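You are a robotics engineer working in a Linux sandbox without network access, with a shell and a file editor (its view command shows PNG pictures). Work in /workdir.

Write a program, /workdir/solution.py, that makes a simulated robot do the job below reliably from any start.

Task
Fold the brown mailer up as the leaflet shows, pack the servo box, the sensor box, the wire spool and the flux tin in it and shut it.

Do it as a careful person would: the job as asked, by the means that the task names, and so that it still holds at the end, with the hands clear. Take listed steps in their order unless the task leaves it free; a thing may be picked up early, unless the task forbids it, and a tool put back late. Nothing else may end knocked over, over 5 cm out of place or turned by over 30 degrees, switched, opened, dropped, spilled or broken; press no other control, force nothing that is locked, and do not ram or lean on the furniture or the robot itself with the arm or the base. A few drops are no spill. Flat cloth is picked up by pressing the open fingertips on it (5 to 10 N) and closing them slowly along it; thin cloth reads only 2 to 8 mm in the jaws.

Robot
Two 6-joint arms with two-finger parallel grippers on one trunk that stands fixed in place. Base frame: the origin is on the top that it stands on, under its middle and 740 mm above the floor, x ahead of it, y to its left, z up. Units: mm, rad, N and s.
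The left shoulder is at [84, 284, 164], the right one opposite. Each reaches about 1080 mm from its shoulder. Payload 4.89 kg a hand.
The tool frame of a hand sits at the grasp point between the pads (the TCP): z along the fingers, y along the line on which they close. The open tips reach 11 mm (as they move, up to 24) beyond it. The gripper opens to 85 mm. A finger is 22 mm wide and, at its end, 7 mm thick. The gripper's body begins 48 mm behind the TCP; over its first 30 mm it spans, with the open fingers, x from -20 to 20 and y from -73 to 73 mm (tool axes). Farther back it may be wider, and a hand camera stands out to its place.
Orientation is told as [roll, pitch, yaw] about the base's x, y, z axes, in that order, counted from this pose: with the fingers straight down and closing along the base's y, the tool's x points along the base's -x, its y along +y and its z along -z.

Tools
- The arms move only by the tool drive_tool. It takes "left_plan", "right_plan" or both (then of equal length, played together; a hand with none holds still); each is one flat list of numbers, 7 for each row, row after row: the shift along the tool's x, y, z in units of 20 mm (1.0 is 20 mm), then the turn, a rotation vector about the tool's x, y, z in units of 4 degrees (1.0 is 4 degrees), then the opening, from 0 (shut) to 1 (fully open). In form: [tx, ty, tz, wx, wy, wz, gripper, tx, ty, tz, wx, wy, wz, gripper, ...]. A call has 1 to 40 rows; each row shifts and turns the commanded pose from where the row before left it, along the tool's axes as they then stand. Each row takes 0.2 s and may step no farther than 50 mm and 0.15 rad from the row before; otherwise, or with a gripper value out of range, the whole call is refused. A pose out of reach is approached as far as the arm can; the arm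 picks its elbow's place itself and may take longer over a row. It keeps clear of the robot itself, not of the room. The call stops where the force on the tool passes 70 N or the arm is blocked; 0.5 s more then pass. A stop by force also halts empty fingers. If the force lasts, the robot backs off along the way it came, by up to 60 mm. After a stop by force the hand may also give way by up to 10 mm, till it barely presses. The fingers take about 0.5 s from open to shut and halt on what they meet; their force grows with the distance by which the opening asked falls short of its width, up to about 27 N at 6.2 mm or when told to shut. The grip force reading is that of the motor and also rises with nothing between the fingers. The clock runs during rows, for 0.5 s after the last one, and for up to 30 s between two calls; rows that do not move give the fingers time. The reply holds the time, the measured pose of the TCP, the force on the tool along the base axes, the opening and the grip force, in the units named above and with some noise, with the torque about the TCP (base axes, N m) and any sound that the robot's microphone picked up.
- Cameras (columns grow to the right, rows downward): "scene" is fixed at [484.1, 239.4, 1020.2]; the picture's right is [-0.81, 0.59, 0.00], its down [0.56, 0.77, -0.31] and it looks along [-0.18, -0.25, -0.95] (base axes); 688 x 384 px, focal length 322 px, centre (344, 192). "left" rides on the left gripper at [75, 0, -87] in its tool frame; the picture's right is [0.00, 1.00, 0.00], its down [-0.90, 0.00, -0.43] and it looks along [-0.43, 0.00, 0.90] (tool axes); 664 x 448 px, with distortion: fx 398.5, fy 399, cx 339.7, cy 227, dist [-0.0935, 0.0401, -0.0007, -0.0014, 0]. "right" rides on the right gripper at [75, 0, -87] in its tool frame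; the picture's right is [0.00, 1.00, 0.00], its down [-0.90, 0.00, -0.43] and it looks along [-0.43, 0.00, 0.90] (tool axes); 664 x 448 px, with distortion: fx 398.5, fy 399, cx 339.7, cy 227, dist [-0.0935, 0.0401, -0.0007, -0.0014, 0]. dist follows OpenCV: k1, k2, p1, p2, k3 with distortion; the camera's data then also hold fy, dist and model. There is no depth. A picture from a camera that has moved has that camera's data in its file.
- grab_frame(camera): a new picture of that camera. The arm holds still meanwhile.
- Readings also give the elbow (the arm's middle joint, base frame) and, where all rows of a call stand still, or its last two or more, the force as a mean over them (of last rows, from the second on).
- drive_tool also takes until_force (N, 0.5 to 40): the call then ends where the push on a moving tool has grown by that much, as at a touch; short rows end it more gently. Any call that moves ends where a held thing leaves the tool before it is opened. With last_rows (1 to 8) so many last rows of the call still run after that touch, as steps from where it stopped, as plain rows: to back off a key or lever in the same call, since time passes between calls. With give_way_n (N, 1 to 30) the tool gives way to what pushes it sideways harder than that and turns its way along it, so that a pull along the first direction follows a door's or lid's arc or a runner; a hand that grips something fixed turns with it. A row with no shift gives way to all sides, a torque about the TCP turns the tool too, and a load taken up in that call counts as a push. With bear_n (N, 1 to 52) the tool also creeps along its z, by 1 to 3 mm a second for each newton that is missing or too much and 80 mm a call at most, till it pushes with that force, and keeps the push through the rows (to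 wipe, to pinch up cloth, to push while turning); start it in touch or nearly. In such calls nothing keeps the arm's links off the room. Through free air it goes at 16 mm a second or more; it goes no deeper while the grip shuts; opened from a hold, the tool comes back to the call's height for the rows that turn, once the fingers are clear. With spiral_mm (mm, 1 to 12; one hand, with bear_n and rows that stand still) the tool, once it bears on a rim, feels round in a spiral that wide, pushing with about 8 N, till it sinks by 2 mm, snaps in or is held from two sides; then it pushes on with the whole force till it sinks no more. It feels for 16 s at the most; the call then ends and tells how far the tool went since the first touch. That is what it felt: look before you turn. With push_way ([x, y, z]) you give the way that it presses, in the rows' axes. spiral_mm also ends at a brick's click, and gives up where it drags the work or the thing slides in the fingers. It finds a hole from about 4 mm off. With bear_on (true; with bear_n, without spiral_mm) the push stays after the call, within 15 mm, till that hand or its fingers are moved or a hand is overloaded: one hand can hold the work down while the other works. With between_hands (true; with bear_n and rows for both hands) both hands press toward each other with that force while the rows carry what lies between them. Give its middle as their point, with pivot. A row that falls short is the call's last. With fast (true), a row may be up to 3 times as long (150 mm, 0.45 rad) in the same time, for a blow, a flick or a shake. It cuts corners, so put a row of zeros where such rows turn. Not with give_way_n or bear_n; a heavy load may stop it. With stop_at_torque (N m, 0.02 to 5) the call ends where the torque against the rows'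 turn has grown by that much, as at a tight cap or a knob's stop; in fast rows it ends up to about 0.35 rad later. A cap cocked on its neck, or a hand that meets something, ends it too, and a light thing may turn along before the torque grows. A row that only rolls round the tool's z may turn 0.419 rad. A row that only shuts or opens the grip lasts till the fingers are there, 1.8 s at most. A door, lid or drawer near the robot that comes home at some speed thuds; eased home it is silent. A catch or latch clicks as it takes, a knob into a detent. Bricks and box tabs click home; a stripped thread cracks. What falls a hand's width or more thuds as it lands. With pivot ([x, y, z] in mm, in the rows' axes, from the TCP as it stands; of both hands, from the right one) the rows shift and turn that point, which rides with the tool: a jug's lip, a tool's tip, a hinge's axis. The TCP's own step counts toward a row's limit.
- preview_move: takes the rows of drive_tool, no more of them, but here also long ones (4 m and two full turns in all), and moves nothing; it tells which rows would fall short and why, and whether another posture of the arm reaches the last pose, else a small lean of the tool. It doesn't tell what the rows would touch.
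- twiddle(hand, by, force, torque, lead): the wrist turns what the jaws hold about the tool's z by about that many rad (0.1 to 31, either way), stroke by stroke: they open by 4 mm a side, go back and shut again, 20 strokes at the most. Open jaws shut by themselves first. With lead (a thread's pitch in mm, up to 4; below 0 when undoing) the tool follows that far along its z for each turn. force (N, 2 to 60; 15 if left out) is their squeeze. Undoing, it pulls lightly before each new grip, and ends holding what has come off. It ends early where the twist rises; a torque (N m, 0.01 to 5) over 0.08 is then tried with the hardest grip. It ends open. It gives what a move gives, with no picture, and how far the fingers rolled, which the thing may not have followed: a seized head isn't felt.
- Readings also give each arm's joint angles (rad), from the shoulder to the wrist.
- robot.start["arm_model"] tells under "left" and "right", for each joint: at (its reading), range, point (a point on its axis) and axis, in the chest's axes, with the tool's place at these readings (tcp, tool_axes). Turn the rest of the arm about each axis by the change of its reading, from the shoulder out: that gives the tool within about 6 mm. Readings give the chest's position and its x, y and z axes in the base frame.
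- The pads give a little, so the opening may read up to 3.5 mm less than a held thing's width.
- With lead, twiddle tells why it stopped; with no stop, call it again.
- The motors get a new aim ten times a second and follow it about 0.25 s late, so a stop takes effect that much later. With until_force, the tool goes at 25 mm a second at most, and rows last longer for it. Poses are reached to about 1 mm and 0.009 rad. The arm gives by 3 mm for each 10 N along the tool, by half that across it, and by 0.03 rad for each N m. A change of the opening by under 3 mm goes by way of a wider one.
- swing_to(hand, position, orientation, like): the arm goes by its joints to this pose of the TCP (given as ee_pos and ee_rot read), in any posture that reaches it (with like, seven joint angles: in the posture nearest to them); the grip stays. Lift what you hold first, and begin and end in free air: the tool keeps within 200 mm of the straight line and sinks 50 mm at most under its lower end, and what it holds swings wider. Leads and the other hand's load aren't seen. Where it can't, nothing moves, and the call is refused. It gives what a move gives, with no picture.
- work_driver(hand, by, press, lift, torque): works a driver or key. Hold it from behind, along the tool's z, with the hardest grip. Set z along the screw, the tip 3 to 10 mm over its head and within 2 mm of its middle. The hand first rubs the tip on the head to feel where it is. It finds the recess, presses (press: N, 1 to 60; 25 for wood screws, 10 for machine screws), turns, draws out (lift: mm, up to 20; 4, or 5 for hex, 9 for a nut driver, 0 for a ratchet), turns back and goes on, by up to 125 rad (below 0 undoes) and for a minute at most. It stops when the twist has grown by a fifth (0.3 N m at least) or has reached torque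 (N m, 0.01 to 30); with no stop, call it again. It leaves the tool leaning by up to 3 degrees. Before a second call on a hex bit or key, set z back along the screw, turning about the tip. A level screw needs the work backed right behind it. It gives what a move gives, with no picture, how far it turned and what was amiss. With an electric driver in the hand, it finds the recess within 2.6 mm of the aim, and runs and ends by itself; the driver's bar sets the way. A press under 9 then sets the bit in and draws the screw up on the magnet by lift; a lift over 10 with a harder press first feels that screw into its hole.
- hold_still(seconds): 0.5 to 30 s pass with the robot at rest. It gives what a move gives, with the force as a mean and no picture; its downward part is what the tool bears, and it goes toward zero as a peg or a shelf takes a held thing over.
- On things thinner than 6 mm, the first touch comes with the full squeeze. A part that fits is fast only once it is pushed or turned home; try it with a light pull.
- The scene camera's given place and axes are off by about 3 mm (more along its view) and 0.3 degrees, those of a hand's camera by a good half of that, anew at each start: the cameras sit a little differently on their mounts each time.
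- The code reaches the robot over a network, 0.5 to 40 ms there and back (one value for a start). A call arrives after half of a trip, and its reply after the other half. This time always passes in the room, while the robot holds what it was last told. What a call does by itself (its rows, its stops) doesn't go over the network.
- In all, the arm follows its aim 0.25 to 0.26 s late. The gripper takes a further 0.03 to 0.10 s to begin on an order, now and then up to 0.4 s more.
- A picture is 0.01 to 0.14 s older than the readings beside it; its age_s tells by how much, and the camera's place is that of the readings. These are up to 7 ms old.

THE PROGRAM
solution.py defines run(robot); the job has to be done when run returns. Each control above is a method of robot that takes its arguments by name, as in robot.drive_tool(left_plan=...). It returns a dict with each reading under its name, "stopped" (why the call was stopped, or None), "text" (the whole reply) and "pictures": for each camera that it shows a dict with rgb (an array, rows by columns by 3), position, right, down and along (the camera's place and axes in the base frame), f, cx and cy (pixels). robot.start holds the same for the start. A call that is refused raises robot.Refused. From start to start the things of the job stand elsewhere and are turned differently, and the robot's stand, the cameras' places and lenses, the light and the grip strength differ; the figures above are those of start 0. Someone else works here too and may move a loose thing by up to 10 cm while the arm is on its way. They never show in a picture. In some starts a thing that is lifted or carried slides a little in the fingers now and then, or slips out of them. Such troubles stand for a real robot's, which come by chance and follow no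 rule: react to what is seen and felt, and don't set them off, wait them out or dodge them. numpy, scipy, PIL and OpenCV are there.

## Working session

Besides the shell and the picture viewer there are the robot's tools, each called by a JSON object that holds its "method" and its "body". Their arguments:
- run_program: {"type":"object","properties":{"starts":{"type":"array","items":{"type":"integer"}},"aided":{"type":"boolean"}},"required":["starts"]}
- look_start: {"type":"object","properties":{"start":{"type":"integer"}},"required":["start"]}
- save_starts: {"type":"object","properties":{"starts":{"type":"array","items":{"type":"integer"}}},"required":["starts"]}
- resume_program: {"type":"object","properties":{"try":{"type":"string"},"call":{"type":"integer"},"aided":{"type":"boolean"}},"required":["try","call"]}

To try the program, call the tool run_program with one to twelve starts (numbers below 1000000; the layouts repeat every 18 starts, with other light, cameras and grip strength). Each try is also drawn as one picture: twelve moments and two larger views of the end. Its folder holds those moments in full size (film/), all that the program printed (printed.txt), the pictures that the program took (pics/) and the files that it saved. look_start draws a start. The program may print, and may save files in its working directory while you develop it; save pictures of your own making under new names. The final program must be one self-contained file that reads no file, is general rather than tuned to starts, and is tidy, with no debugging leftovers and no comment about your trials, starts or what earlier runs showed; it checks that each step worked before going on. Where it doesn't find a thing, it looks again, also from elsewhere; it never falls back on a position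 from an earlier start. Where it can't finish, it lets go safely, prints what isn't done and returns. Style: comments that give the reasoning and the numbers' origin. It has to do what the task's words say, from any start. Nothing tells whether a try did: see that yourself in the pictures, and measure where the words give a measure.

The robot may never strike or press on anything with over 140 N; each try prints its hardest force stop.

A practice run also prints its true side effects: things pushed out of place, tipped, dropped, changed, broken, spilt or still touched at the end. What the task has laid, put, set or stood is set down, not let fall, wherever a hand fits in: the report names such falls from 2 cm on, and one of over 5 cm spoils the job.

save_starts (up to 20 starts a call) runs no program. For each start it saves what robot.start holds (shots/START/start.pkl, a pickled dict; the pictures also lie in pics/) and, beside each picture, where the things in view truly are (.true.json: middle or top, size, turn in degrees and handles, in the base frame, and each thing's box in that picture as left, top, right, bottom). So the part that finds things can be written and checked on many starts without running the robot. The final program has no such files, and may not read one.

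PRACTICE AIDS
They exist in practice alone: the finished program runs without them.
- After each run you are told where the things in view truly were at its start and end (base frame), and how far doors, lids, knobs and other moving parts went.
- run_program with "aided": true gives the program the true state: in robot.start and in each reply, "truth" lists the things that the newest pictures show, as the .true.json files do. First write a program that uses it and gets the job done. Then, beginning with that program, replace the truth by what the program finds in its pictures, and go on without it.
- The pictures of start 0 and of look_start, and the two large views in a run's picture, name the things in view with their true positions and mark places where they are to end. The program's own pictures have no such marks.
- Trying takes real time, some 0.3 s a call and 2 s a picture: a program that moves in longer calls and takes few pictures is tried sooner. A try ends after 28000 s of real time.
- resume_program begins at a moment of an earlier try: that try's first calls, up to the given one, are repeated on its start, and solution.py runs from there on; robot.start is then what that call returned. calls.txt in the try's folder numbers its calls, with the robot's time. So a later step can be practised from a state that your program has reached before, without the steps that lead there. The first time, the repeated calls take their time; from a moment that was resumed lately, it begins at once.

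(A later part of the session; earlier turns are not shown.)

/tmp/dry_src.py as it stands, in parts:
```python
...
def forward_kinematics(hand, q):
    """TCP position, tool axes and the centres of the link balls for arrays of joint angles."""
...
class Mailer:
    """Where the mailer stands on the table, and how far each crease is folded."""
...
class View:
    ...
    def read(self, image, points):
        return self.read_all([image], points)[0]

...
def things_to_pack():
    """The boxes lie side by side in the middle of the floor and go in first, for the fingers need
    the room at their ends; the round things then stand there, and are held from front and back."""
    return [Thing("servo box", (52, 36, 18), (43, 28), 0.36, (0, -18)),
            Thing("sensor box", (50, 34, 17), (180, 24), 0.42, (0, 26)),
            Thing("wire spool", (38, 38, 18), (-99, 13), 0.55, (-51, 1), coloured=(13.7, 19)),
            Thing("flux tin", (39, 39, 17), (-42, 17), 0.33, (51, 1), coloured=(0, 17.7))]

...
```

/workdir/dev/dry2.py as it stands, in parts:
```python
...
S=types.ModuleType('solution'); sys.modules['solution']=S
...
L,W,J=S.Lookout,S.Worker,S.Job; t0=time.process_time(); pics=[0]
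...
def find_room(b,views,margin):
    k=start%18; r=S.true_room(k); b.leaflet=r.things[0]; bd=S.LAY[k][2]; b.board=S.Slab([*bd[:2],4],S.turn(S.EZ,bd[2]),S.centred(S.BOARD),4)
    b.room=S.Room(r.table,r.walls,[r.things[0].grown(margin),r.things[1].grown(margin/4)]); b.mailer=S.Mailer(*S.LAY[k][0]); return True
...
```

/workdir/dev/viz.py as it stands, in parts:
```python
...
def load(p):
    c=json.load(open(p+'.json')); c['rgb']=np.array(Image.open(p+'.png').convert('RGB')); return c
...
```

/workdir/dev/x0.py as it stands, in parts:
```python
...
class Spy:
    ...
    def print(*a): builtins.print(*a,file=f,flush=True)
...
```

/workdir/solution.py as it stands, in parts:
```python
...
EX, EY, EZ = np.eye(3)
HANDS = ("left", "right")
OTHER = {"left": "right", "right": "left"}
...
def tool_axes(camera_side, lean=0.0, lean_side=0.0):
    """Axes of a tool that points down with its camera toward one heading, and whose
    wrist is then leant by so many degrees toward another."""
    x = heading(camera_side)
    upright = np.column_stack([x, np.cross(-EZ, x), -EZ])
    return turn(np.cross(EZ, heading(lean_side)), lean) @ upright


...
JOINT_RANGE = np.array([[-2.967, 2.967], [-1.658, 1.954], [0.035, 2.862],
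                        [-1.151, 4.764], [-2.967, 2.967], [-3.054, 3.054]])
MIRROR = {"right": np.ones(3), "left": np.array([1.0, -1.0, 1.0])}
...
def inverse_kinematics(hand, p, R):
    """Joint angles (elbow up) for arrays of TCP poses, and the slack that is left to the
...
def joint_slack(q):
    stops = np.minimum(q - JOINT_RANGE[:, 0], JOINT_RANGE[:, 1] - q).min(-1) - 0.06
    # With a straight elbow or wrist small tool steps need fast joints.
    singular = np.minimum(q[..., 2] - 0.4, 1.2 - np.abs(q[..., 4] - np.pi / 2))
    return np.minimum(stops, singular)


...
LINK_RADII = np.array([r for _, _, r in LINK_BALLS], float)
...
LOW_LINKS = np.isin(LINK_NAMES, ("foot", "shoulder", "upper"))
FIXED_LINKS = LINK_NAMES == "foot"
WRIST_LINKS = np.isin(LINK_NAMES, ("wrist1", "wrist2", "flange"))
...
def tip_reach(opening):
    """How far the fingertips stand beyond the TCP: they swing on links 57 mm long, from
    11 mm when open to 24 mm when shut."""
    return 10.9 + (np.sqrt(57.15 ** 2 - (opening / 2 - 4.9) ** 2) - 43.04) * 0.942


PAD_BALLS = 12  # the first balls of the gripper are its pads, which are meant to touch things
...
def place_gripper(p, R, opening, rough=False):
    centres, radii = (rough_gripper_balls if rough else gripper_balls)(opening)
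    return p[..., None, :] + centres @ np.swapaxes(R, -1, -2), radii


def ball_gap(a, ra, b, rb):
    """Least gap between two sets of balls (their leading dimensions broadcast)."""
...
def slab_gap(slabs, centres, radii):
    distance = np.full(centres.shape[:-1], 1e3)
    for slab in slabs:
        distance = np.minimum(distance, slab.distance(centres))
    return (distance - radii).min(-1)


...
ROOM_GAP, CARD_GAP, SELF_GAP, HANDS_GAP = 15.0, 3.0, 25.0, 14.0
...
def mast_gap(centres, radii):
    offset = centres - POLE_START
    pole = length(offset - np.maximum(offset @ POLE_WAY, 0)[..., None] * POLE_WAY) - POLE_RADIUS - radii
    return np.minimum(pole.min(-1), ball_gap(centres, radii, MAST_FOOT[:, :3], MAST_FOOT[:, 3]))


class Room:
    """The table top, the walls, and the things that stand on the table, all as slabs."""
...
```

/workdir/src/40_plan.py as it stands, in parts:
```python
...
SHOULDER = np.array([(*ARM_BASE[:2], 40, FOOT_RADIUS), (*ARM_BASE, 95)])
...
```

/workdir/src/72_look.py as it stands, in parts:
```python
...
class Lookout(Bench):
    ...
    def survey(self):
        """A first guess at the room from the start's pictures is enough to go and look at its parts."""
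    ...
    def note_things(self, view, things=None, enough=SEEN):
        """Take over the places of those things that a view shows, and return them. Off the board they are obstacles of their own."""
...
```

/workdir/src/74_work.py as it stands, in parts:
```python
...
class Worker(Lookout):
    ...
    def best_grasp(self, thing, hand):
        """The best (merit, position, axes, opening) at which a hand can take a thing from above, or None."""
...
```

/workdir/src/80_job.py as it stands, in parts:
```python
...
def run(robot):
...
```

```bash
cd /workdir && cat src/80_job.py dev/dry2.py dev/fake.py dev/x0.py dev/why.py dev/sub.py
```

```text
# ---------------------------------------------------------------------------- the job
STARTED = 11.0  # a flap that stands this steep lets the fingertips in under its rim
MOST_TRIES = 5


class Step:
    """A piece of folding: its task, the Worker's method that carries it out, and what Lookout.look is to expect after it."""

    def __init__(self, name, make_task, action, outcomes, limits):
        self.name, self.make_task, self.action, self.outcomes, self.limits = name, make_task, action, outcomes, limits

    def task(self):
        return self.make_task()


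def side_name(s):
    return "right" if s > 0 else "left"


class Job(Worker):
    """Each stage of the leaflet lists the steps that the pictures show to be still open; they are done till none is left."""

    def __init__(self, robot):
        super().__init__(robot)
        self.tries, self.clicked, self.rng = collections.Counter(), {s: False for s in SIDES}, np.random.default_rng(2)

    def short(self, name, angle, good, enough):
        """Whether a step is due. After two tries, less will do."""
        return angle < (good if self.tries[name] < 2 else enough)

    def pushes(self, dwell, tilt=0):
        return functools.partial(self.push, dwell=dwell, tilt=tilt)

    def wall_steps(self, F):
        """Flat card cannot be gripped, so each wall is first started by its outermost rim."""
        def ears(wall, value):
            return {(wall + " ear", s): value for s in SIDES}

        if F["front"] < STARTED:
            yield Step("start the front wall", lambda: Task(picks(F, ["front"], [(x, -WALL_Y - WALL_HEIGHT) for x in (-55, -32, 32, 55)],
                                                                  50, 15), ON_FLOOR), self.pick, [{"front": 22}], {"front": (0, 60)})
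        elif self.short("fold the front wall", F["front"], 83, 76):
            yield Step("fold the front wall", lambda: Task(front_pushes(F), ON_FLOOR), self.pushes(10),
                       [{"front": 87, **ears("front", -10)}, {}], {"front": (0, 105), **ears("front", (-35, 10))})
        if F["back"] < 28 and F["back"] + F["lid"] + F["tuck"] < STARTED:
            yield Step("start the tuck flap", lambda: Task(picks(F, ["tuck"], [(x, TUCK_END) for x in (-30, 0, 30)], 55, 15), ON_LID),
                       self.pick, [{"tuck": 23}], {"tuck": (0, 60)})
        elif F["back"] < 28:
            yield Step("raise the back wall", lambda: Task(back_raises(F), ON_FLOOR + ON_SIDE_FLAPS), self.pushes(2),
                       [{"back": 47}, {}], {"back": (0, 75), "lid": (-10, 25), "tuck": (0, 50)})
        elif self.short("fold the back wall", F["back"], 70, 62):
            yield Step("fold the back wall", lambda: Task(back_overbends(F), lid_stops(F), ("lid", "tuck")), self.pushes(10),
                       [{"back": 80, "lid": -29, **ears("back", -7)}, {}],
                       {"back": (30, 100), "lid": (-50, 20), "tuck": (0, 50), **ears("back", (-35, 10))})

    def ear_steps(self, F):
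        for s, wall in itertools.product(SIDES, ("back", "front")):
            ear, name = (wall + " ear", s), f"fold the {side_name(s)} {wall} ear"
            if self.short(name, F[ear], 79, 70):
                yield Step(name, lambda ear=ear: Task(ear_pushes(F, ear), ON_FRONT), self.pushes(10), [{ear: 87}, {}],
                           {ear: (-25, 115), wall: (F[wall] - 14, F[wall] + 6)})

    def side_steps(self, F):
        """One side is finished before the other is begun, for its double wall is what keeps the box square."""
        for s in sorted(SIDES, key=lambda s: -F["outer", s]):
            outer, top, inner = double_wall(s)[:3]
            name, caught = f"roll the {side_name(s)} side in", latched(F, -s)
            if latched(F, s) and (self.clicked[s] or self.tries[name] >= 3):
                continue
            if F[outer] < 25 and F[top] < 25:
                yield Step(f"raise the {side_name(s)} side", lambda s=s: Task(side_raises(F, s), ON_DOUBLE_WALL[-s] if caught else ON_FRONT, tilt=s),
                           self.pushes(3, s), [{outer: 47}, {}], {outer: (0, 90)})
            else:
                moves = (side_rolls if F[top] + F[inner] < 50 else side_rerolls)({**F, "back": 90}, s)
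                holds = (ON_DOUBLE_WALL[-s],) if caught else (ear_clamps(F, -s), [("back ear", -s)])
                yield Step(name, lambda moves=moves, holds=holds: Task(moves, *holds), functools.partial(self.latch, s=s),
                           [{**{panel: 90 for panel in double_wall(s)}, "back": 89}, {outer: 51, top: 53, inner: 64}, {}],
                           {outer: (20, 95), top: (0, 100), inner: (0, 110), "back": (65, 95)})
            if F[outer] > 25:
                return

    def latch(self, hand, move, s):
        """The tabs click as they drop into their slots."""
        clicks = self.arms.clicks
        self.roll(hand, move)
        self.clicked[s] = self.arms.clicks > clicks
        self.let_go()

    def wing_steps(self, F):
        for s in SIDES:
            wing, name = ("wing", s), f"fold the {side_name(s)} wing"
            if F["lid"] < 30 and self.short(name, F[wing], 87, 82):
                yield Step(name, lambda s=s: Task(wing_pushes(F, s), tuck_clamps(F), ["tuck"]), self.pushes(10),
                           [{wing: 93}, {}], {wing: (-10, 130)})

    def lid_steps(self, F):
        holds = wall_top_holds(1) + wall_top_holds(-1), double_wall(1) + double_wall(-1)
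        shut = [{"lid": 90, "tuck": 90}, {"lid": 55, "tuck": 70}, {}], {"lid": (-40, 95), "tuck": (20, 130)}
        if F["lid"] < 30 and self.short("bend the tuck flap", F["tuck"], 45, 35):
            yield Step("bend the tuck flap", lambda: Task(tuck_bends(F), *holds), functools.partial(self.bend, dwell=8),
                       [{"tuck": 58}, {}], {"tuck": (10, 110), "lid": (F["lid"] - 14, F["lid"] + 25)})
        elif F["lid"] < 72:
            yield Step("tuck the lid in", lambda: Task(lid_sweeps(F), *holds), self.tuck_in, *shut)
        elif self.short("press the lid down", F["lid"], 87.5, 85):
            yield Step("press the lid down", lambda: Task(lid_presses(F)), self.press_shut, *shut)

    def next_step(self, steps, slides, mishaps):
        """The first step that the hands can do in comfort; failing that, the mailer is slid, and None is returned.
        The more often that was done already, the less comfort is asked for."""
        merits = []
        if mishaps == 3 and not slides and self.make_room(steps[0].task, elsewhere=True):
            return None
        for step in steps:
            step.task.shake(self.rng, 2 * max(mishaps, self.tries[step.name] - 1))
            merits.append((step.task.staff(self.room, self.mailer, self.holding) or [-np.inf])[0] - step.task.ideal)
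            if merits[-1] > -(7 if self.mailer.folds["front"] > 70 else 12) - 4 * slides:
                return step
        if slides < 8 and any(self.make_room(step.task) for step in steps):
            return None
        if not np.nanmax(merits + [-np.inf]) > -np.inf:
            raise Trouble(f"the hands find no way to {steps[0].name}")
        return steps[np.nanargmax(merits)]

    def fold(self, stage):
        slides = mishaps = 0
        while steps := list(stage(self.mailer.folds)):
            if self.tries[steps[0].name] >= MOST_TRIES:
                raise Trouble(f"{MOST_TRIES} tries to {steps[0].name} failed")
            begun = None
            try:
                step = self.next_step([step for step in steps if self.tries[step.name] < MOST_TRIES], slides, mishaps)
                slides = 0 if step else slides + 1
                if step:
                    hand, move = self.prepare(step.task)
                    print(step.name)
                    begun, self.tries[step.name] = step, self.tries[step.name] + 1
                    step.action(hand, move)
                    self.look(step.outcomes, step.limits)
                    mishaps = 0
            except Trouble as trouble:
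                mishaps += 1
                if mishaps > MOST_TRIES:
                    raise
                print(f"({trouble})")
                self.retreat()
                self.look(*((begun.outcomes[::-1], begun.limits) if begun else ()), place=8.0)

    def in_place(self, thing, tolerance):
        if thing.place is None:
            return False
        off = self.mailer.from_base(np.r_[thing.place[:2], 0])[:2] - thing.spot
        askew = 0 if thing.round else wrap(thing.place[2] - self.mailer.yaw, 180)
        return length(off) + abs(askew) / 3 < tolerance

    def fetch(self, thing, mishaps):
        """Bring one thing into the box."""
        task = Task(stowings(self.mailer.folds, thing.spot, 90 if thing.round else 0, thing.width))
        grasps = {hand: self.best_grasp(thing, hand) for hand in HANDS}
        hands = [hand for hand in HANDS if grasps[hand]]
        whims = {hand: self.rng.uniform(0, 5 * mishaps) for hand in hands}
        if not hands:
            raise Trouble(f"no hand gets at the {thing.name}")

        def ways():
            staffings = [task.staff(self.room, self.mailer, None, [hand]) for hand in hands]
            return sorted(filter(None, staffings), key=lambda way: whims[way[1]] - way[0] - grasps[way[1]][0])

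        if thing.foot != CARD and (not ways() or ways()[0][0] < task.ideal - 7):
            self.make_room(task, hands)
        self.let_go()
        if not ways():
            raise Trouble("no hand gets into the box")
        _, hand, move, _ = ways()[0]
        self.clear_away(OTHER[hand], self.swept(hand, move))
        self.pick_up(hand, thing)
        self.stow(hand, move, thing)

    def put_back(self, thing):
        """Set a thing that is still in a hand down where it was taken from."""
        arms = self.arms
        for hand in HANDS:
            if arms.carrying and not arms.opening[hand] and arms.width(hand) > 10:
                grasp = self.best_grasp(thing, hand)
                if grasp is None:
                    raise Trouble(f"the {thing.name} cannot be put back")
                _, p, R, opening = grasp
                self.travel(hand, p + 70 * EZ, R, 0)
                arms.drive(hand, [(p - 5 * EZ, R)], step=4, until_force=3)
                arms.carrying = False
                arms.drive(hand, [], opening, rest=3)
                arms.drive(hand, [(p + 100 * EZ, R)], step=15)
        arms.carrying = False

    def pack(self, thing):
        print(f"pack the {thing.name}")
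        for attempt in range(2 * MOST_TRIES):
            try:
                if thing.place is None:
                    self.search(thing)
                self.fetch(thing, attempt)
            except Trouble as trouble:
                print(f"({trouble})")
                self.retreat()
                self.put_back(thing)
                self.look(place=6.0)
                self.search(thing)
            thing.packed = self.in_place(thing, 7 + 2 * attempt)
            if thing.packed:
                return
        raise Trouble(f"the {thing.name} does not get to its place")

    def stand_clear(self):
        self.let_go()
        for hand in HANDS:
            with contextlib.suppress(Trouble):
                self.park(hand, (self.mailer.origin[None] + BOX_HEIGHT / 2 * EZ, np.array([110.0])))

    def work(self):
        self.survey()
        for stage in (self.wall_steps, self.ear_steps, self.side_steps):
            self.fold(stage)
        for thing in self.things:
            self.pack(thing)
        self.fold(self.wing_steps)
        self.fold(self.lid_steps)
        # The lid has to stay shut with the hands off it.
        self.stand_clear()
        self.arms.wait(5)
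        self.look(limits={"lid": (30, 95)})
        self.fold(self.lid_steps)
        self.stand_clear()


def run(robot):
    job = Job(robot)
    try:
        job.work()
        print("The mailer is folded, packed and shut.")
    except (Trouble, robot.Refused) as trouble:
        print(f"Not finished: {trouble}.")
        print("Not packed:", ", ".join(thing.name for thing in job.things if not thing.packed) or "nothing")
        print("The mailer is not known to be shut.")
        with contextlib.suppress(Trouble, robot.Refused):
            if job.mailer:
                job.retreat()
# kinematic dry run of the whole job: perception is stubbed with the expected outcome
import sys,time,os,pickle,json; sys.path[:0]=['/workdir','/workdir/dev']
import numpy as np, types
S=types.ModuleType('solution'); sys.modules['solution']=S
exec(compile(''.join(open('/workdir/src/'+f).read() for f in sorted(os.listdir('/workdir/src'))),'/tmp/dry_src.py','exec'),S.__dict__)
x0=open('/workdir/dev/x0.py').read(); exec(x0[x0.index('def wall('):x0.index('class Spy')],S.__dict__)
import fake
np.set_printoptions(precision=1,suppress=True,linewidth=200)
start=int(sys.argv[1]); robot=fake.Fake(S,start); T={t['name']:t for t in robot.start['truth']}; robot.l['text']=''; robot.start['text']=''
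def hs(seconds): robot.l=dict(robot.l,time=robot.l['time']+seconds); return robot.l
robot.hold_still=hs
L,W,J=S.Lookout,S.Worker,S.Job; t0=time.process_time(); pics=[0]
class V:
    def without(s,p): return s
def view(b,camera,picture=None):
    v=V(); v.camera=camera; pics[0]+=1
    if camera!='scene':
        p,R=b.arms.aim[camera]; v.eye=p+R@S.CAMERA_PLACE; v.axes=S.CAMERA_AXES@R.T; B=[b.arms.balls(h) for h in S.HANDS]; v.B=np.vstack([B[0][0],B[1][0],S.MAST_BALLS[:,:3]]),np.r_[B[0][1],B[1][1],S.MAST_BALLS[:,3]]
    return v
L.view=view
def refined(views,state,expected,spread,reaches=0):
    I=np.diag(spread**-2.); r=S.Rims(state)
    for v in views:
        rays=S.unit(r.points-v.eye); I=I+r.promise(v.camera,v.eye,v.axes,(abs(rays@v.axes[:2].T)<(rays@v.axes[2])[:,None]*S.CAMERA_FIELD).all(1)&~S.hidden(v.eye,rays,*v.B))
    return S.Fit(state,I,S.sigmas(I),1.)
S.refined=refined
def judge(b,views,guesses,limits,spread):
    f=refined(views,guesses[0],0,spread)
    if VERB: print('     view',len(views),views[-1].camera,f.sigma[:3],[round(f.sigma[S.SLOT[n]],1) for n in limits])
    return f
L.judge=judge; VERB=len(sys.argv)>2
def find_room(b,views,margin):
    k=start%18; r=S.true_room(k); b.leaflet=r.things[0]; bd=S.LAY[k][2]; b.board=S.Slab([*bd[:2],4],S.turn(S.EZ,bd[2]),S.centred(S.BOARD),4)
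    b.room=S.Room(r.table,r.walls,[r.things[0].grown(margin),r.things[1].grown(margin/4)]); b.mailer=S.Mailer(*S.LAY[k][0]); return True
L.find_room=find_room
def note(b,view,things=None,enough=0):
    for i,t in enumerate(b.things):
        if t.place is None:
            t.place=np.r_[T[t.name]['centre'][:2],T[t.name]['yaw']] if t.name in T else np.r_[b.board.at(*[(50,60),(-50,60),(50,-60),(-50,-60)][i])[:2],0]
    return things or b.things
L.note_things=note; S.Thing.slide_in=lambda *a:0
W.press=lambda *a,**k:None
S.Arms.force=lambda s,h:np.zeros(3)
want=[3.]; wd=S.Arms.width
S.Arms.width=lambda s,h:wd(s,h) or want[0]
pk=J.pack
def pack(b,t):
    pk(b,t); want[0]=3.; print('   t=%.0f cpu=%.0f'%(b.arms.reply['time'],time.process_time()-t0))
J.pack=pack
pu=W.pick_up
def pick_up(b,h,t): want[0]=t.width; pu(b,h,t)
W.pick_up=pick_up
def pick(b,h,m): b.arms.drive(h,m.poses(b.mailer)[1:],step=10)
W.pick=pick
la=J.latch
def latch(b,h,m,s): la(b,h,m,s); b.clicked[s]=True
J.latch=latch
sl=W.slide
def slide(b,h,g,c): print('   slide',h,'clamp' if g.clamps else 'drag',c[0],c[-1],len(c)); sl(b,h,g,c)
W.slide=slide
pr=W.prepare
def prepare(b,task):
    st=task.staff(b.room,b.mailer,b.holding); print('   t=%.0f cpu=%.0f'%(b.arms.reply['time'],time.process_time()-t0),st and '%.1f/%.1f %s'%(st[0],task.ideal,st[1]),end=' '); return pr(b,task)
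W.prepare=prepare
S.run(robot); print('END t=%.0f cpu=%.0f pics=%d'%(robot.l['time'],time.process_time()-t0,pics[0]))
# kinematic stand-in for the robot: rows are followed exactly, no forces
import pickle,json,numpy as np
class Fake:
    class Refused(Exception): pass
    def __init__(s,S,start):
        s.S=S; s.start=pickle.load(open(f'/workdir/shots/{start}/start.pkl','rb')); T=[]
        for c in ('scene','left','right'): T+=json.load(open(f'/workdir/shots/{start}/pics/000_{c}.true.json'))['things']
        s.start['truth']=T; s.l=dict(s.start); s.t=0
    def drive_tool(s,**k):
        S=s.S; l=dict(s.l)
        for h in ('left','right'):
            if h+'_plan' not in k: continue
            p=np.array(l[h+'_ee_pos'],float); R=S.Rotation.from_euler('xyz',l[h+'_ee_rot']).as_matrix()@S.TOOL_DOWN
            rows=np.reshape(k[h+'_plan'],(-1,7)); assert len(rows)<=40
            for r in rows:
                assert np.linalg.norm(r[:3])*20<=50 and np.radians(np.linalg.norm(r[3:6])*4)<=.15
                p=p+R@r[:3]*20; R=R@S.Rotation.from_rotvec(np.radians(r[3:6]*4)).as_matrix()
            l[h+'_ee_pos']=p; l[h+'_ee_rot']=S.Rotation.from_matrix(R@S.TOOL_DOWN).as_euler('xyz'); l[h+'_gripper_width']=rows[-1,6]*85
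            l[h+'_joint angles']=np.insert(S.inverse_kinematics(h,p,R)[0],2,0)
        l['time']+=len(rows)*.2+.5; s.l=l; return l
    def grab_frame(s,camera): return s.start

# ======== dev harness
import time
LOG=True; LOOK=False; SPLIT=0; LAYOUT=2
np.set_printoptions(precision=1,suppress=True,linewidth=200)
TN={'front':'front wall','back':'back wall','lid':'lid','tuck':'tuck flap'}
for s_,w_ in ((1,'right'),(-1,'left')):
    for a_,b_ in (('front ear','front ear'),('back ear','back ear'),('wing','lid wing'),('outer','outer wall'),('top','wall top'),('inner','inner wall')): TN[a_,s_]=w_+' '+b_
SHORT={k:(k if isinstance(k,str) else ''.join(w[0] for w in k[0].split())+'+-'[k[1]<0]) for k in TN}
def wall(point,inward):
    n=heading(inward); return Slab(np.array([*point,0.])-n*500,np.column_stack([np.cross(EZ,n),EZ,n]),rectangle(-3000,3000,-100,2000),500)
def leaflet_true(c,yaw):
    M=turn(EZ,yaw); up=unit(M@[0,170,265.]); x=M[:,0]
    return Slab(np.array([c[0],c[1],0])+M@[0,-96,0],np.column_stack([x,up,np.cross(x,up)]),rectangle(-212,212,0,318),5)
LAY={0:((306,-88,73),(-180,-100,90),(258,287,13),420),1:((32,-217,-38),(367,54,-42),(368,-481,127),'B'),2:((323,-148,96),(-176,-100,89),(234,256,-99),420),3:((302,-85,120),(-180,-100,105),(275,279,32),420),
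5:((302,-85,62),(-180,-20,90),(273,366,-10),420),6:((213,-89,70),(-228,-100,100),(238,346,-11),368),7:((212,-92,62),(-228,-100,85),(120,240,99),368),8:((13,-237,5),(367,27,-37),(414,-552,24),'B'),9:((252,-144,57),(-180,-100,90),(81,229,97),420),
10:((21,-196,-24),(341,66,-41),(450,-440,0),'B'),11:((126,80,-87),(528,144,-100),(254,-313,166),'C'),12:((200,-107,127),(-228,-100,90),(255,263,-100),368),13:((62,-210,-40),(402,15,-58),(400,-520,0),'B'),14:((56,-205,-65),(361,45,-56),(376,-535,73),'B'),
15:((32,-207,-16),(352,60,-32),(406,-560,148),'B'),16:((149,-39,-96),(527,122,-86),(264,-382,-29),'C'),17:((253,-73,103),(-228,-100,105),(208,251,-87),368)}
def true_room(k):
    m,l,bd,fam=LAY[k]; corner,inw={'B':((365,-810),45),'C':((-70,-590),0)}.get(fam) or ((fam,530),180)
    c=np.array([*corner,0.]); table=Slab(c,turn(EZ,inw),rectangle(0,850,0,1200),0)
    return Room(table,[wall(corner,inw+90),wall((c+850*heading(inw))[:2],inw+180)],[leaflet_true(l,l[2]),Slab([bd[0],bd[1],13],turn(EZ,bd[2]),rectangle(-95,95,-120,120),14)])
class Spy:
    def __init__(s,robot): s.r=robot; s.start=robot.start; s.T={}; s.seen=set(); s.note(robot.start); s.log=False; s.b=None; s.n=0; s.told={}
    def note(s,l):
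        s.seen=set()
        for t in l.get('truth',[]): s.T[t['name']]=t; s.seen.add(t['name'])
        return l
    def folds(s,every=False): return ' '.join('%s%s=%d'%(SHORT[k],'' if 'brown mailer '+n in s.seen else '?',s.T['brown mailer '+n]['now']) for k,n in TN.items() if 'brown mailer '+n in s.T and abs(s.T['brown mailer '+n]['now'])>1 and (every or s.told.get(k)!=round(s.T['brown mailer '+n]['now'])) and not s.told.update({k:round(s.T['brown mailer '+n]['now'])}))
    def __getattr__(s,name):
        f=getattr(s.r,name)
        def g(**k):
            key=[x for x in k if x.endswith('_plan')]
            if s.log and SPLIT and key and len(k[key[0]])>7*SPLIT:
                P=k[key[0]]
                for i in range(0,len(P),7*SPLIT):
                    l=g(**{**k,key[0]:P[i:i+7*SPLIT]})
                    if l['stopped']: break
                return l
            l=s.note(f(**k)); s.n+=1
            if s.log and name in('drive_tool','hold_still'):
                h=s.h='left' if 'left_plan' in k else 'right' if 'right_plan' in k else s.h; m=s.b.mailer; t=s.T.get('brown mailer',{})
                F=np.array(l.get(h+'_mean force',l[h+'_force']))
                print(' #%d %s t%.0f'%(s.n,h[0],l['time']),m.from_base(np.array(l[h+'_ee_pos'])),'F',F@m.axes,'w%.1f'%l[h+'_gripper_width'],s.folds(),'H',np.array(l[OTHER[h]+'_force'])@m.axes,m.from_base(np.array(t.get('centre',[0,0,0])))[:2],t.get('yaw'),t.get('tilt') or '',(l['stopped'] or '')[:70],[x for x in l['text'].split('\n') if 'ound' in x or 'lick' in x or 'hear' in x or 'thud' in x] or '')
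            return l
        return g
def truth_mailer(b,cams=()):
    spy=b.arms.robot
    for c in cams: b.arms.picture(c)
    t=spy.T['brown mailer']; f=dict(b.mailer.folds) if b.mailer else dict(FLAT)
    for k,n in TN.items():
        if 'brown mailer '+n in spy.T: f[k]=spy.T['brown mailer '+n]['now']
    b.mailer=Mailer(t['centre'][0],t['centre'][1],t['yaw'],f); print('truth',t['centre'],t['yaw'],spy.folds(True))
def setup(robot):
    import builtins; f=open('log.txt','w'); global print
    def print(*a): builtins.print(*a,file=f,flush=True)
    spy=Spy(robot); b=Bench(spy); spy.b=b; spy.h='left'
    b.room=true_room(LAYOUT if RESUME else min(LAY,key=lambda k:length(np.array(LAY[k][0])-[*spy.T['brown mailer']['centre'][:2],spy.T['brown mailer']['yaw']])))
    if RESUME:
        b.mailer=Mailer(*RESUME['mailer']); spy.n=RESUME['call']; b.arms.aim={h:(np.array(p),np.array(R)) for h,(p,R) in RESUME['aim'].items()}; b.arms.opening=RESUME['opening']; spy.T=RESUME['T']
    else: truth_mailer(b)
    return spy,b
def do(b,moves,kind,held=ON_FLOOR,leaning=(),**kw):
    t0=time.time(); task=Task(moves,held,leaning,kw.get('tilt',0)); t1=time.time(); was=b.mailer.place
    if b.mailer.folds['front']>70: b.make_room(task)
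    if (was!=b.mailer.place).any(): print('slid',was,b.mailer.place); truth_mailer(b,['scene'] if LOOK else [])
    st=task.staff(b.room,b.mailer,b.holding)
    print('task','%.1fs %.1fs'%(t1-t0,time.time()-t1),st and (round(st[0],1),st[1],st[2].p[2],st[2].R[2][:,2]*100,st[3] and (st[3].p[3],st[3].R[3][:,2]*100)))
    spy=b.arms.robot; spy.log=False
    hand,move=b.prepare(task); truth_mailer(b,[hand] if LOOK else []); spy.log=LOG
    getattr(b,kind)(hand,move,**kw); spy.log=False
    truth_mailer(b,[hand])
    return hand,move
def stage(b,name):
    """True if this stage is to be run; prints a resume mark."""
    global RESUME
    if RESUME:
        if RESUME['name']!=name: return False
        RESUME=None
    else:
        b.let_go(); b.arms.drive('left',[],rest=1); m=b.mailer; spy=b.arms.robot
        open('mark_%s.txt'%name,'w').write(repr(dict(name=name,call=spy.n,mailer=[float(m.origin[0]),float(m.origin[1]),float(m.yaw),{k:float(v) for k,v in m.folds.items()}],aim={h:(p.tolist(),R.tolist()) for h,(p,R) in b.arms.aim.items()},opening={h:float(v) for h,v in b.arms.opening.items()},T=spy.T)))
    print('== STAGE',name,b.arms.robot.n); return True
import sys; sys.path[:0]=['/workdir','/workdir/dev']
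from solution import *
def why(room,hand,p,R,opening):
    q,reach=inverse_kinematics(hand,p,R); p,R,links=forward_kinematics(hand,q); grip,gr=place_gripper(p,R,opening)
    balls,radii=np.concatenate([grip,links],-2),np.r_[gr,LINK_RADII]; none=np.zeros(len(gr),bool)
    moving,low,far=~np.r_[none,FIXED_LINKS],np.r_[none,LOW_LINKS],np.r_[~none,WRIST_LINKS]; mb,mr=balls[...,moving,:],radii[moving]
    js=np.minimum(q-JOINT_RANGE[:,0],JOINT_RANGE[:,1]-q).min(0)
    d=dict(wall=slab_gap(room.walls,mb,mr)-ROOM_GAP,thing=slab_gap(room.things,mb,mr)-ROOM_GAP/2,table=(mb[...,2]-mr)[...,PAD_BALLS:].min(-1)-CARD_GAP,
      mast=mast_gap(mb,mr)-ROOM_GAP,self=ball_gap(balls[...,far,:],radii[far],balls[...,low,:],radii[low])-SELF_GAP,joint=100*joint_slack(q),reach=100*reach,jump=100*(2-np.abs(np.diff(q,axis=0)).max(1)))
    return ' '.join('%s=%d@%d'%(k,v.min(),v.argmin())+('(q%d)'%(js.argmin()+1) if k=='joint' else '') for k,v in d.items() if v.min()<8)
if __name__=='__main__':
    from t1 import *
    want=eval(sys.argv[1]); m=Mailer(*eval(sys.argv[2])); room=true_room(int(sys.argv[3]) if len(sys.argv)>3 else 2)
    for n,f,mv,on in tasks():
        if n==want:
            T=Task(mv,on,('lid','tuck') if n=='push back' else ())
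            print('card',room.card_slack(m.origin+T.swept@m.axes.T))
            for i,x in enumerate(T.work.moves): print(x.p[2].round(),(x.R[2][:,2]*100).round(),(x.R[2][:,0]*100).round(),(x.R[-3][:,2]*100).round(),(T.pair_slack[i]>0).sum(),[why(room,h,*m.to_base(x.p,x.R),x.opening) for h in HANDS])
            for x in T.holds.moves[:12]: print('H',x.p[3].round(),(x.R[2][:,2]*100).round(),(x.R[2][:,0]*100).round(),[why(room,h,*m.to_base(x.p,x.R),x.opening) for h in HANDS])
            break
def sub(f,a,b):
    f='/workdir/'+f; s=open(f).read(); assert s.count(a)==1,(f,a,s.count(a)); open(f,'w').write(s.replace(a,b))
def between(f,a,b,new):
    f='/workdir/'+f; s=open(f).read(); assert s.count(a)==1,(f,a,s.count(a)); i=s.index(a); j=s.index(b,i+1) if b else len(s); open(f,'w').write(s[:i]+new+s[j:])
```

```bash
cd /workdir && export OMP_NUM_THREADS=1 OPENBLAS_NUM_THREADS=1 && nproc && free -m && cat src/*.py > /tmp/dry_src.py && (timeout 500 python3 dev/dry2.py 2 > /tmp/d2.txt 2>&1 & timeout 500 python3 dev/dry2.py 0 > /tmp/d0.txt 2>&1; wait); cat /tmp/d2.txt; echo; cat /tmp/d0.txt
```

```text
1
               total        used        free      shared  buff/cache   available
Mem:            3984         277        3656          13         269        3707
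Swap:              0           0           0
   t=46 cpu=29 0.0/0.0 left start the front wall
   t=66 cpu=30 2.5/0.0 left fold the front wall
   t=99 cpu=31 -2.0/-0.8 right start the tuck flap
   slide left clamp [ 323. -148.   96.] [ 267. -428.  261.] 14
   t=155 cpu=38 0.0/0.0 right raise the back wall
(the hands find no way to fold the back wall)
(the hands find no way to fold the back wall)
(the hands find no way to fold the back wall)
(the hands find no way to fold the back wall)
(the hands find no way to fold the back wall)
Not finished: the hands find no way to fold the back wall.
Not packed: servo box, sensor box, wire spool, flux tin
The mailer is not known to be shut.
END t=208 cpu=47 pics=30

   t=38 cpu=27 0.0/0.0 left start the front wall
   t=52 cpu=28 1.8/0.0 left fold the front wall
   slide left clamp [306. -88.  73.] [278. -88. 223.] 11
   t=100 cpu=31 -2.2/-0.8 left start the tuck flap
   t=123 cpu=32 -0.8/0.0 left raise the back wall
   t=164 cpu=34 -0.4/-0.4 right fold the back wall
   t=215 cpu=36 -1.5/-1.5 left fold the left back ear
   t=253 cpu=38 0.7/-1.8 left fold the left front ear
   slide right clamp [ 278.  -88. -137.] [ 306. -536.   58.] 17
   t=289 cpu=43 -2.9/-1.5 left fold the right back ear
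   t=340 cpu=43 -3.4/-1.8 left fold the right front ear
   slide right clamp [ 306. -536.   58.] [ 306. -284.   73.] 10
   t=382 cpu=47 1.1/-0.5 left raise the right side
   t=404 cpu=48 -7.5/-4.4 left roll the right side in
   slide left clamp [ 306. -284.   73.] [  82. -144.  223.] 11
   t=483 cpu=53 -0.7/0.0 left raise the left side
   t=523 cpu=54 -2.3/-3.4 left roll the left side in
pack the servo box
   t=603 cpu=55
pack the sensor box
   t=629 cpu=55
pack the wire spool
   t=652 cpu=55
pack the flux tin
(no hand gets at the flux tin)
(no hand gets at the flux tin)
(no hand gets at the flux tin)
(no hand gets at the flux tin)
(no hand gets at the flux tin)
(no hand gets at the flux tin)
(no hand gets at the flux tin)
(no hand gets at the flux tin)
(no hand gets at the flux tin)
(no hand gets at the flux tin)
Not finished: the flux tin does not get to its place.
Not packed: flux tin
The mailer is not known to be shut.
END t=735 cpu=90 pics=79
```

```bash
cd /workdir && env -u OMP_NUM_THREADS nproc; export OMP_NUM_THREADS=1 OPENBLAS_NUM_THREADS=1 && cat > /tmp/p1.py <<'E'
import sys; sys.argv=['x','2']
src=open('/workdir/dev/dry2.py').read().replace("S.run(robot);","#")
exec(src)
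fp=S.find_path
def find_path(hand,a,b,f):
    t=time.process_time(); r=fp(hand,a,b,f); print('  path',hand,f(np.array([a,b])),r and len(r),'%.1fs'%(time.process_time()-t), S.forward_kinematics(hand,a)[0],S.forward_kinematics(hand,b)[0],np.degrees(a),np.degrees(b)); return r
S.find_path=find_path
j=J(robot); j.survey()
E
python3 /tmp/p1.py; python3 - <<'E'
import json
for k in (0,2):
    for c in ('scene','left','right'):
        for t in json.load(open(f'/workdir/shots/{k}/pics/000_{c}.true.json'))['things']:
            if 'mailer' not in t['name']: print(k,c,t['name'],t.get('centre'),t.get('yaw'))
E
```

```text
2
  path left [13.8 42.3] 2 0.0s [337.  334.2 288. ] [234.  284.8 354.9] [-10.3 -33.5 121.8  88.3  90.  -10.3] [  0.4 -44.1 115.1  71.   90.  -89.6]
  path right [42.8 22.8] None 3.7s [557.3 -63.8 293.3] [-194.7 -100.2  484.7] [22.9 14.5 81.4 96.  89.9 22.9] [109.4 -10.6  78.9  68.3  90.  109.4]
  path right [42.8 22.6] None 3.3s [557.3 -63.8 293.3] [-217.7 -100.2  582. ] [22.9 14.5 81.4 96.  89.9 22.9] [112.5  -1.6  54.7  53.1  90.  112.5]
  path right [42.8 22.8] None 3.0s [557.3 -63.8 293.3] [-132.9 -157.2  580.2] [22.9 14.5 81.4 96.  89.9 22.9] [ 97.2 -25.   77.1  66.   84.3 157.9]
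  path right [42.8 37. ] None 3.0s [557.3 -63.8 293.3] [-139.9 -145.1  582. ] [22.9 14.5 81.4 96.  89.9 22.9] [102.8 -12.7  63.9  51.2  90.  -17.2]
  path right [42.8 35.7] None 3.2s [557.3 -63.8 293.3] [-190.8 -114.6  484.7] [22.9 14.5 81.4 96.  89.9 22.9] [109.6 -12.4  80.3  67.9  90.   79.6]
  path right [42.8 82.7] 2 0.0s [557.3 -63.8 293.3] [ 301.4 -210.8  447.8] [22.9 14.5 81.4 96.  89.9 22.9] [  4.3 -25.1  93.5  61.8  76.5  63.5]
  path right [96.5 29.7] 2 0.0s [ 301.4 -210.8  447.8] [ 51.3 -93.  559.3] [  4.3 -25.1  93.5  61.8  76.5  63.5] [ 56.  -24.6  78.5  60.6  76.5 116.7]
  path left [42.3 56.3] 2 0.0s [234.  284.8 354.9] [349.  -17.1 212.6] [  0.4 -44.1 115.1  71.   90.  -89.6] [ 25.2   1.  115.1 112.7  55.1 -95.8]
  path left [56.3 53.2] 2 0.0s [349.  -17.1 212.6] [270.2 -93.2 257.9] [ 25.2   1.  115.1 112.7  55.1 -95.8] [ 49.4   0.9 106.5 118.9  80.3 140.3]
  path left [53.2 60.9] 2 0.0s [270.2 -93.2 257.9] [ 222.2 -109.7  134.3] [ 49.4   0.9 106.5 118.9  80.3 140.3] [ 58.7   8.5 125.6 159.1  89.5 -91.1]
  path left [60.9 67.6] 2 0.0s [ 222.2 -109.7  134.3] [543.8  33.2 282.6] [ 58.7   8.5 125.6 159.1  89.5 -91.1] [  19.8    5.4  102.2  127.2   74.2 -127.4]
  path right [29.7 20.3] 2 0.0s [ 51.3 -93.  559.3] [314.7 -76.5 249.4] [ 56.  -24.6  78.5  60.6  76.5 116.7] [ 38.9   0.6 101.2  85.   96.4 159.9]
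  path right [20.3 34.5] 2 0.0s [314.7 -76.5 249.4] [ 112.6 -153.6  212.6] [ 38.9   0.6 101.2  85.   96.4 159.9] [ 79.4 -31.8 140.7 116.3 124.3  77.1]
  path right [34.5 30. ] 2 0.0s [ 112.6 -153.6  212.6] [ 222.2 -109.7  134.3] [ 79.4 -31.8 140.7 116.3 124.3  77.1] [  55.6   -4.7  127.8  111.8  112.4 -152.2]
0 scene servo box [228.0, 219.0, 17.0] 17.0
0 scene sensor box [289.0, 351.0, 17.0] 7.0
0 scene wire spool [315.0, 239.0, 17.0] 13.0
0 scene flux tin [201.0, 331.0, 17.0] 33.0
0 scene packing board [258.0, 287.0, 4.0] 13.0
0 left servo box [228.0, 219.0, 17.0] 17.0
0 left sensor box [289.0, 351.0, 17.0] 7.0
0 left wire spool [315.0, 239.0, 17.0] 13.0
0 left flux tin [201.0, 331.0, 17.0] 33.0
0 left packing board [258.0, 287.0, 4.0] 13.0
0 right servo box [228.0, 219.0, 17.0] 17.0
0 right sensor box [289.0, 351.0, 17.0] 7.0
0 right wire spool [315.0, 239.0, 17.0] 13.0
0 right flux tin [201.0, 331.0, 17.0] 33.0
0 right packing board [258.0, 287.0, 4.0] 13.0
2 scene servo box [182.0, 310.0, 17.0] -95.0
2 scene sensor box [282.0, 203.0, 17.0] -105.0
2 scene wire spool [168.0, 221.0, 17.0] -99.0
2 scene flux tin [296.0, 292.0, 17.0] -79.0
2 scene packing board [234.0, 256.0, 4.0] -99.0
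2 left servo box [182.0, 310.0, 17.0] -95.0
2 left sensor box [282.0, 203.0, 17.0] -105.0
2 left wire spool [168.0, 221.0, 17.0] -99.0
2 left flux tin [296.0, 292.0, 17.0] -79.0
2 left packing board [234.0, 256.0, 4.0] -99.0
2 right servo box [182.0, 310.0, 17.0] -95.0
2 right sensor box [282.0, 203.0, 17.0] -105.0
2 right wire spool [168.0, 221.0, 17.0] -99.0
2 right flux tin [296.0, 292.0, 17.0] -79.0
2 right packing board [234.0, 256.0, 4.0] -99.0
```

```bash
cd /workdir && export OMP_NUM_THREADS=1 OPENBLAS_NUM_THREADS=1 && cat > /tmp/p2.py <<'E'
import sys; sys.argv=['x','0']
src=open('/workdir/dev/dry2.py').read().replace("S.run(robot);","#")
exec(src)
import glob
j=J(robot)
for k in [0,1,2,3,5,6,7,8,9,10,11,12,14,15,16,17,31]:
    start=k; T={}
    for c in ('scene','left','right'):
        for t in json.load(open(f'/workdir/shots/{k}/pics/000_{c}.true.json'))['things']: T[t['name']]=t
    j.things=S.things_to_pack(); j.find_room([],0); j.mailer=S.Mailer(2000,0,0); j.note_things(None)
    out=[]
    for t in j.things:
        g=[j.best_grasp(t,h) for h in S.HANDS]
        out.append('%s%s %s %s'%(t.name[:4],'' if t.name in T else '?',t.place[:2].round(),[x and round(float(x[0]),1) for x in g]))
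    print(k,' | '.join(out))
E
python3 /tmp/p2.py
```

```text
0 serv [228. 219.] [None, 1.3] | sens [289. 351.] [None, 0.9] | wire [315. 239.] [1.4, 1.4] | flux [201. 331.] [None, None]
1 serv [ 443. -481.] [None, 0.4] | sens [ 297. -478.] [None, -5.3] | wire [ 389. -409.] [None, 0.4] | flux [ 351. -550.] [None, -0.1]
2 serv [182. 310.] [None, None] | sens [282. 203.] [-2.6, 1.4] | wire [168. 221.] [None, 1.2] | flux [296. 292.] [0.6, 1.2]
3 serv [269. 204.] [None, None] | sens [284. 349.] [None, -4.0] | wire [345. 252.] [1.4, None] | flux [208. 301.] [None, -2.2]
5 serv [219. 314.] [None, -0.8] | sens [327. 413.] [None, -0.3] | wire [307. 299.] [1.1, 1.2] | flux [238. 428.] [None, 0.2]
6 serv [183. 296.] [None, -3.3] | sens [293. 392.] [None, 0.7] | wire [271. 279.] [-0.7, 1.2] | flux [205. 409.] [None, None]
7 serv [186. 205.] [None, 1.3] | sens? [ 69. 181.] [None, 1.1] | wire [172. 294.] [None, -5.0] | flux [ 73. 187.] [None, 1.1]
8 serv [ 397. -625.] [None, 0.0] | sens [ 433. -483.] [None, 0.4] | wire [ 479. -589.] [None, -1.0] | flux [ 351. -520.] [None, -0.0]
9 serv [146. 192.] [None, 1.2] | sens? [ 28. 172.] [None, None] | wire [135. 281.] [None, None] | flux [ 32. 177.] [None, -2.9]
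10 serv [ 506. -485.] [None, 0.6] | sens [ 397. -389.] [-2.3, 0.4] | wire [ 512. -395.] [None, 0.8] | flux [ 391. -479.] [None, 0.2]
11 serv [ 312. -266.] [-0.2, 0.5] | sens [ 197. -355.] [None, None] | wire [ 225. -244.] [-0.1, None] | flux [ 284. -377.] [-0.7, None]
12 serv [203. 317.] [None, -2.0] | sens [302. 209.] [1.2, 1.4] | wire [188. 228.] [None, 1.3] | flux [317. 298.] [1.5, 1.2]
14 serv [ 420. -596.] [None, 0.1] | sens [ 336. -476.] [None, -0.1] | wire [ 446. -510.] [None, 0.3] | flux [ 310. -562.] [None, -0.3]
15 serv [ 476. -533.] [None, 0.4] | sens [ 339. -583.] [None, -0.2] | wire [ 399. -485.] [None, 0.2] | flux [ 415. -631.] [None, 0.1]
16 serv [ 196. -413.] [None, None] | sens [ 330. -356.] [-0.6, -0.0] | wire [ 275. -456.] [None, None] | flux [ 252. -312.] [-0.4, None]
17 serv [146. 293.] [None, None] | sens [266. 209.] [None, 1.4] | wire [151. 203.] [None, 1.2] | flux [261. 299.] [None, 1.2]
31 serv [ 382. -408.] [None, 0.3] | sens [ 477. -519.] [None, 0.4] | wire [ 364. -497.] [None, 0.1] | flux [ 494. -431.] [None, 0.6]
```

```bash
cd /workdir && export OMP_NUM_THREADS=1 OPENBLAS_NUM_THREADS=1 && cat > /tmp/p3.py <<'E'
import sys; sys.argv=['x','0']
src=open('/workdir/dev/dry2.py').read().replace("S.run(robot);","#")
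exec(src)
from solution import *
def why(room,hand,p,R,opening):
    q,reach=inverse_kinematics(hand,p,R); p,R,links=forward_kinematics(hand,q); grip,gr=place_gripper(p,R,opening)
    balls,radii=np.concatenate([grip,links],-2),np.r_[gr,LINK_RADII]; none=np.zeros(len(gr),bool)
    moving,low,far=~np.r_[none,FIXED_LINKS],np.r_[none,LOW_LINKS],np.r_[~none,WRIST_LINKS]; mb,mr=balls[...,moving,:],radii[moving]
    js=np.minimum(q-JOINT_RANGE[:,0],JOINT_RANGE[:,1]-q).min(0)
    d=dict(wall=slab_gap(room.walls,mb,mr)-ROOM_GAP,thing=slab_gap(room.things,mb,mr)-ROOM_GAP/2,table=(mb[...,2]-mr)[...,PAD_BALLS:].min(-1)-CARD_GAP,
      sh=ball_gap(mb,mr,SHOULDER[:, :3] * MIRROR[OTHER[hand]], SHOULDER[:, 3]) - SELF_GAP,
      mast=mast_gap(mb,mr)-ROOM_GAP,self=ball_gap(balls[...,far,:],radii[far],balls[...,low,:],radii[low])-SELF_GAP,joint=100*joint_slack(q),reach=100*reach)
    return min(v.min() for v in d.values()),' '.join('%s=%d@%d'%(k,v.min(),v.argmin())+('(q%d)'%(js.argmin()+1) if k=='joint' else '') for k,v in d.items() if v.min()<0)
j=J(robot)
for k in [0,2,3,6,7,9,11,16,17]:
    start=k; T={}
    for c in ('scene','left','right'):
        for t in json.load(open(f'/workdir/shots/{k}/pics/000_{c}.true.json'))['things']: T[t['name']]=t
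    j.things=S.things_to_pack(); j.find_room([],0); j.mailer=S.Mailer(2000,0,0); j.note_things(None)
    for t in j.things:
        g=[j.best_grasp(t,h) for h in S.HANDS]
        if all(x is None or x[0]<-2 for x in g):
            print(k,t.name,t.place)
            for h in HANDS:
              for lean in (0,15,-15,25,-25):
                r=[]
                for cam in range(0,360,20) if t.round else t.place[2]+np.array([90,-90]):
                    R=tool_axes(cam,lean,cam); p=np.r_[t.place[:2],13]-R[:,2]*tip_reach(t.width)+np.outer([0,45,100],EZ)
                    r.append((*why(Room(j.room.table,j.room.walls,[j.leaflet]),h,p,np.array([R]*3),t.width+9),cam))
                if lean==0 or max(r)[0]>0: print('    ',h,lean,'%.0f %s cam %.0f'%max(r))
E
python3 /tmp/p3.py
```

```text
0 flux tin [201. 331.  33.]
     left 0 -37 thing=-11@1 self=-36@1 joint=-7@0(q3) reach=-8@0 cam 340
     left 15 4  cam 340
     left 25 14  cam 340
     left -25 14  cam 140
     right 0 -5 sh=-4@1 cam 280
     right 15 19  cam 0
     right -15 1  cam 200
     right 25 28  cam 340
     right -25 11  cam 200
2 servo box [182. 310. -95.]
     left 0 -45 self=-45@1 joint=-7@0(q3) reach=-10@0 cam -5
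     right 0 -6 sh=-6@1 cam -5
     right 15 16  cam -5
     right 25 25  cam -5
     right -25 3  cam -185
3 servo box [269. 204.  36.]
     left 0 -7 wall=-7@2 cam 126
     left 15 10  cam -54
     left -15 10  cam 126
     left 25 25  cam -54
     left -25 32  cam 126
     right 0 -7 thing=-7@0 cam 126
     right 25 1  cam 126
     right -25 1  cam -54
3 sensor box [284. 349.  26.]
     left 0 -10 self=-10@0 cam 116
     left 15 13  cam -64
     left -15 13  cam 116
     left 25 21  cam -64
     left -25 21  cam 116
     right 0 -4 thing=-3@0 cam 116
     right 15 1  cam 116
     right -15 1  cam -64
3 flux tin [208. 301.  52.]
     left 0 -30 self=-29@0 joint=-5@0(q3) reach=-5@0 cam 340
     left 15 9  cam 340
     left -15 9  cam 140
     left 25 14  cam 320
     left -25 19  cam 160
     right 0 1  cam 340
     right 15 2  cam 240
     right 25 3  cam 240
     right -25 0  cam 60
6 servo box [183. 296.  -7.]
     left 0 -42 self=-42@1 joint=-7@0(q3) reach=-7@0 cam 83
     right 0 -2 sh=-1@1 cam -97
     right 15 16  cam -97
     right -15 8  cam 83
     right 25 24  cam -97
     right -25 10  cam 83
6 flux tin [205. 409.   9.]
     left 0 -78 mast=-78@2 self=-72@1 joint=-5@0(q3) reach=-29@0 cam 220
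     left 25 4  cam 320
     left -25 4  cam 140
     right 0 -22 sh=-21@1 cam 40
     right 25 17  cam 340
7 wire spool [172. 294.  99.]
     left 0 -35 self=-35@1 joint=-7@0(q3) reach=-7@0 cam 340
     left 15 4  cam 340
     left 25 5  cam 340
     right 0 -4 sh=-3@1 cam 0
     right 15 21  cam 280
     right -15 2  cam 80
     right 25 40  cam 320
     right -25 11  cam 180
9 sensor box [ 27.5 172.1   0. ]
     left 0 -193 wall=-193@2 cam 90
     right 0 -7 mast=-6@0 cam 90
     right 15 0  cam 90
     right -15 37  cam -90
     right -25 0  cam -90
9 wire spool [135. 281.  97.]
     left 0 -45 wall=-2@0 self=-45@1 joint=-6@0(q3) reach=-17@0 cam 320
     right 0 -10 sh=-9@1 cam 340
     right 15 11  cam 340
     right 25 29  cam 280
     right -25 4  cam 60
9 flux tin [ 32. 177. 117.]
     left 0 -198 wall=-197@2 self=-2@0 joint=-8@0(q6) reach=-8@0 cam 300
     right 0 -1 mast=0@0 cam 340
     right 15 36  cam 40
     right -15 40  cam 300
     right 25 39  cam 140
     right -25 39  cam 320
11 sensor box [ 197. -355.  160.]
     left 0 -17 sh=-16@1 cam 70
     left 15 1  cam 70
     left 25 9  cam 70
     right 0 -65 self=-64@1 joint=-6@0(q3) reach=-23@0 cam 250
16 servo box [ 196. -413.  -25.]
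     left 0 -47 sh=-46@1 cam 65
     right 0 -88 mast=-88@0 self=-85@0 joint=-5@0(q2) reach=-38@0 cam 65
16 wire spool [ 275. -456.  -29.]
     left 0 -40 sh=-3@1 joint=-40@2(q3) reach=-40@2 cam 180
     left 15 30  cam 60
     left -15 30  cam 240
     left 25 40  cam 60
     left -25 40  cam 240
     right 0 -19 self=-18@0 joint=-1@0(q3) reach=-1@0 cam 340
     right 15 14  cam 0
     right -15 14  cam 180
     right 25 22  cam 20
     right -25 22  cam 200
17 servo box [146. 293. -83.]
     left 0 -71 self=-71@1 joint=-11@0(q6) reach=-21@0 cam 7
     right 0 -31 sh=-31@1 cam 7
```

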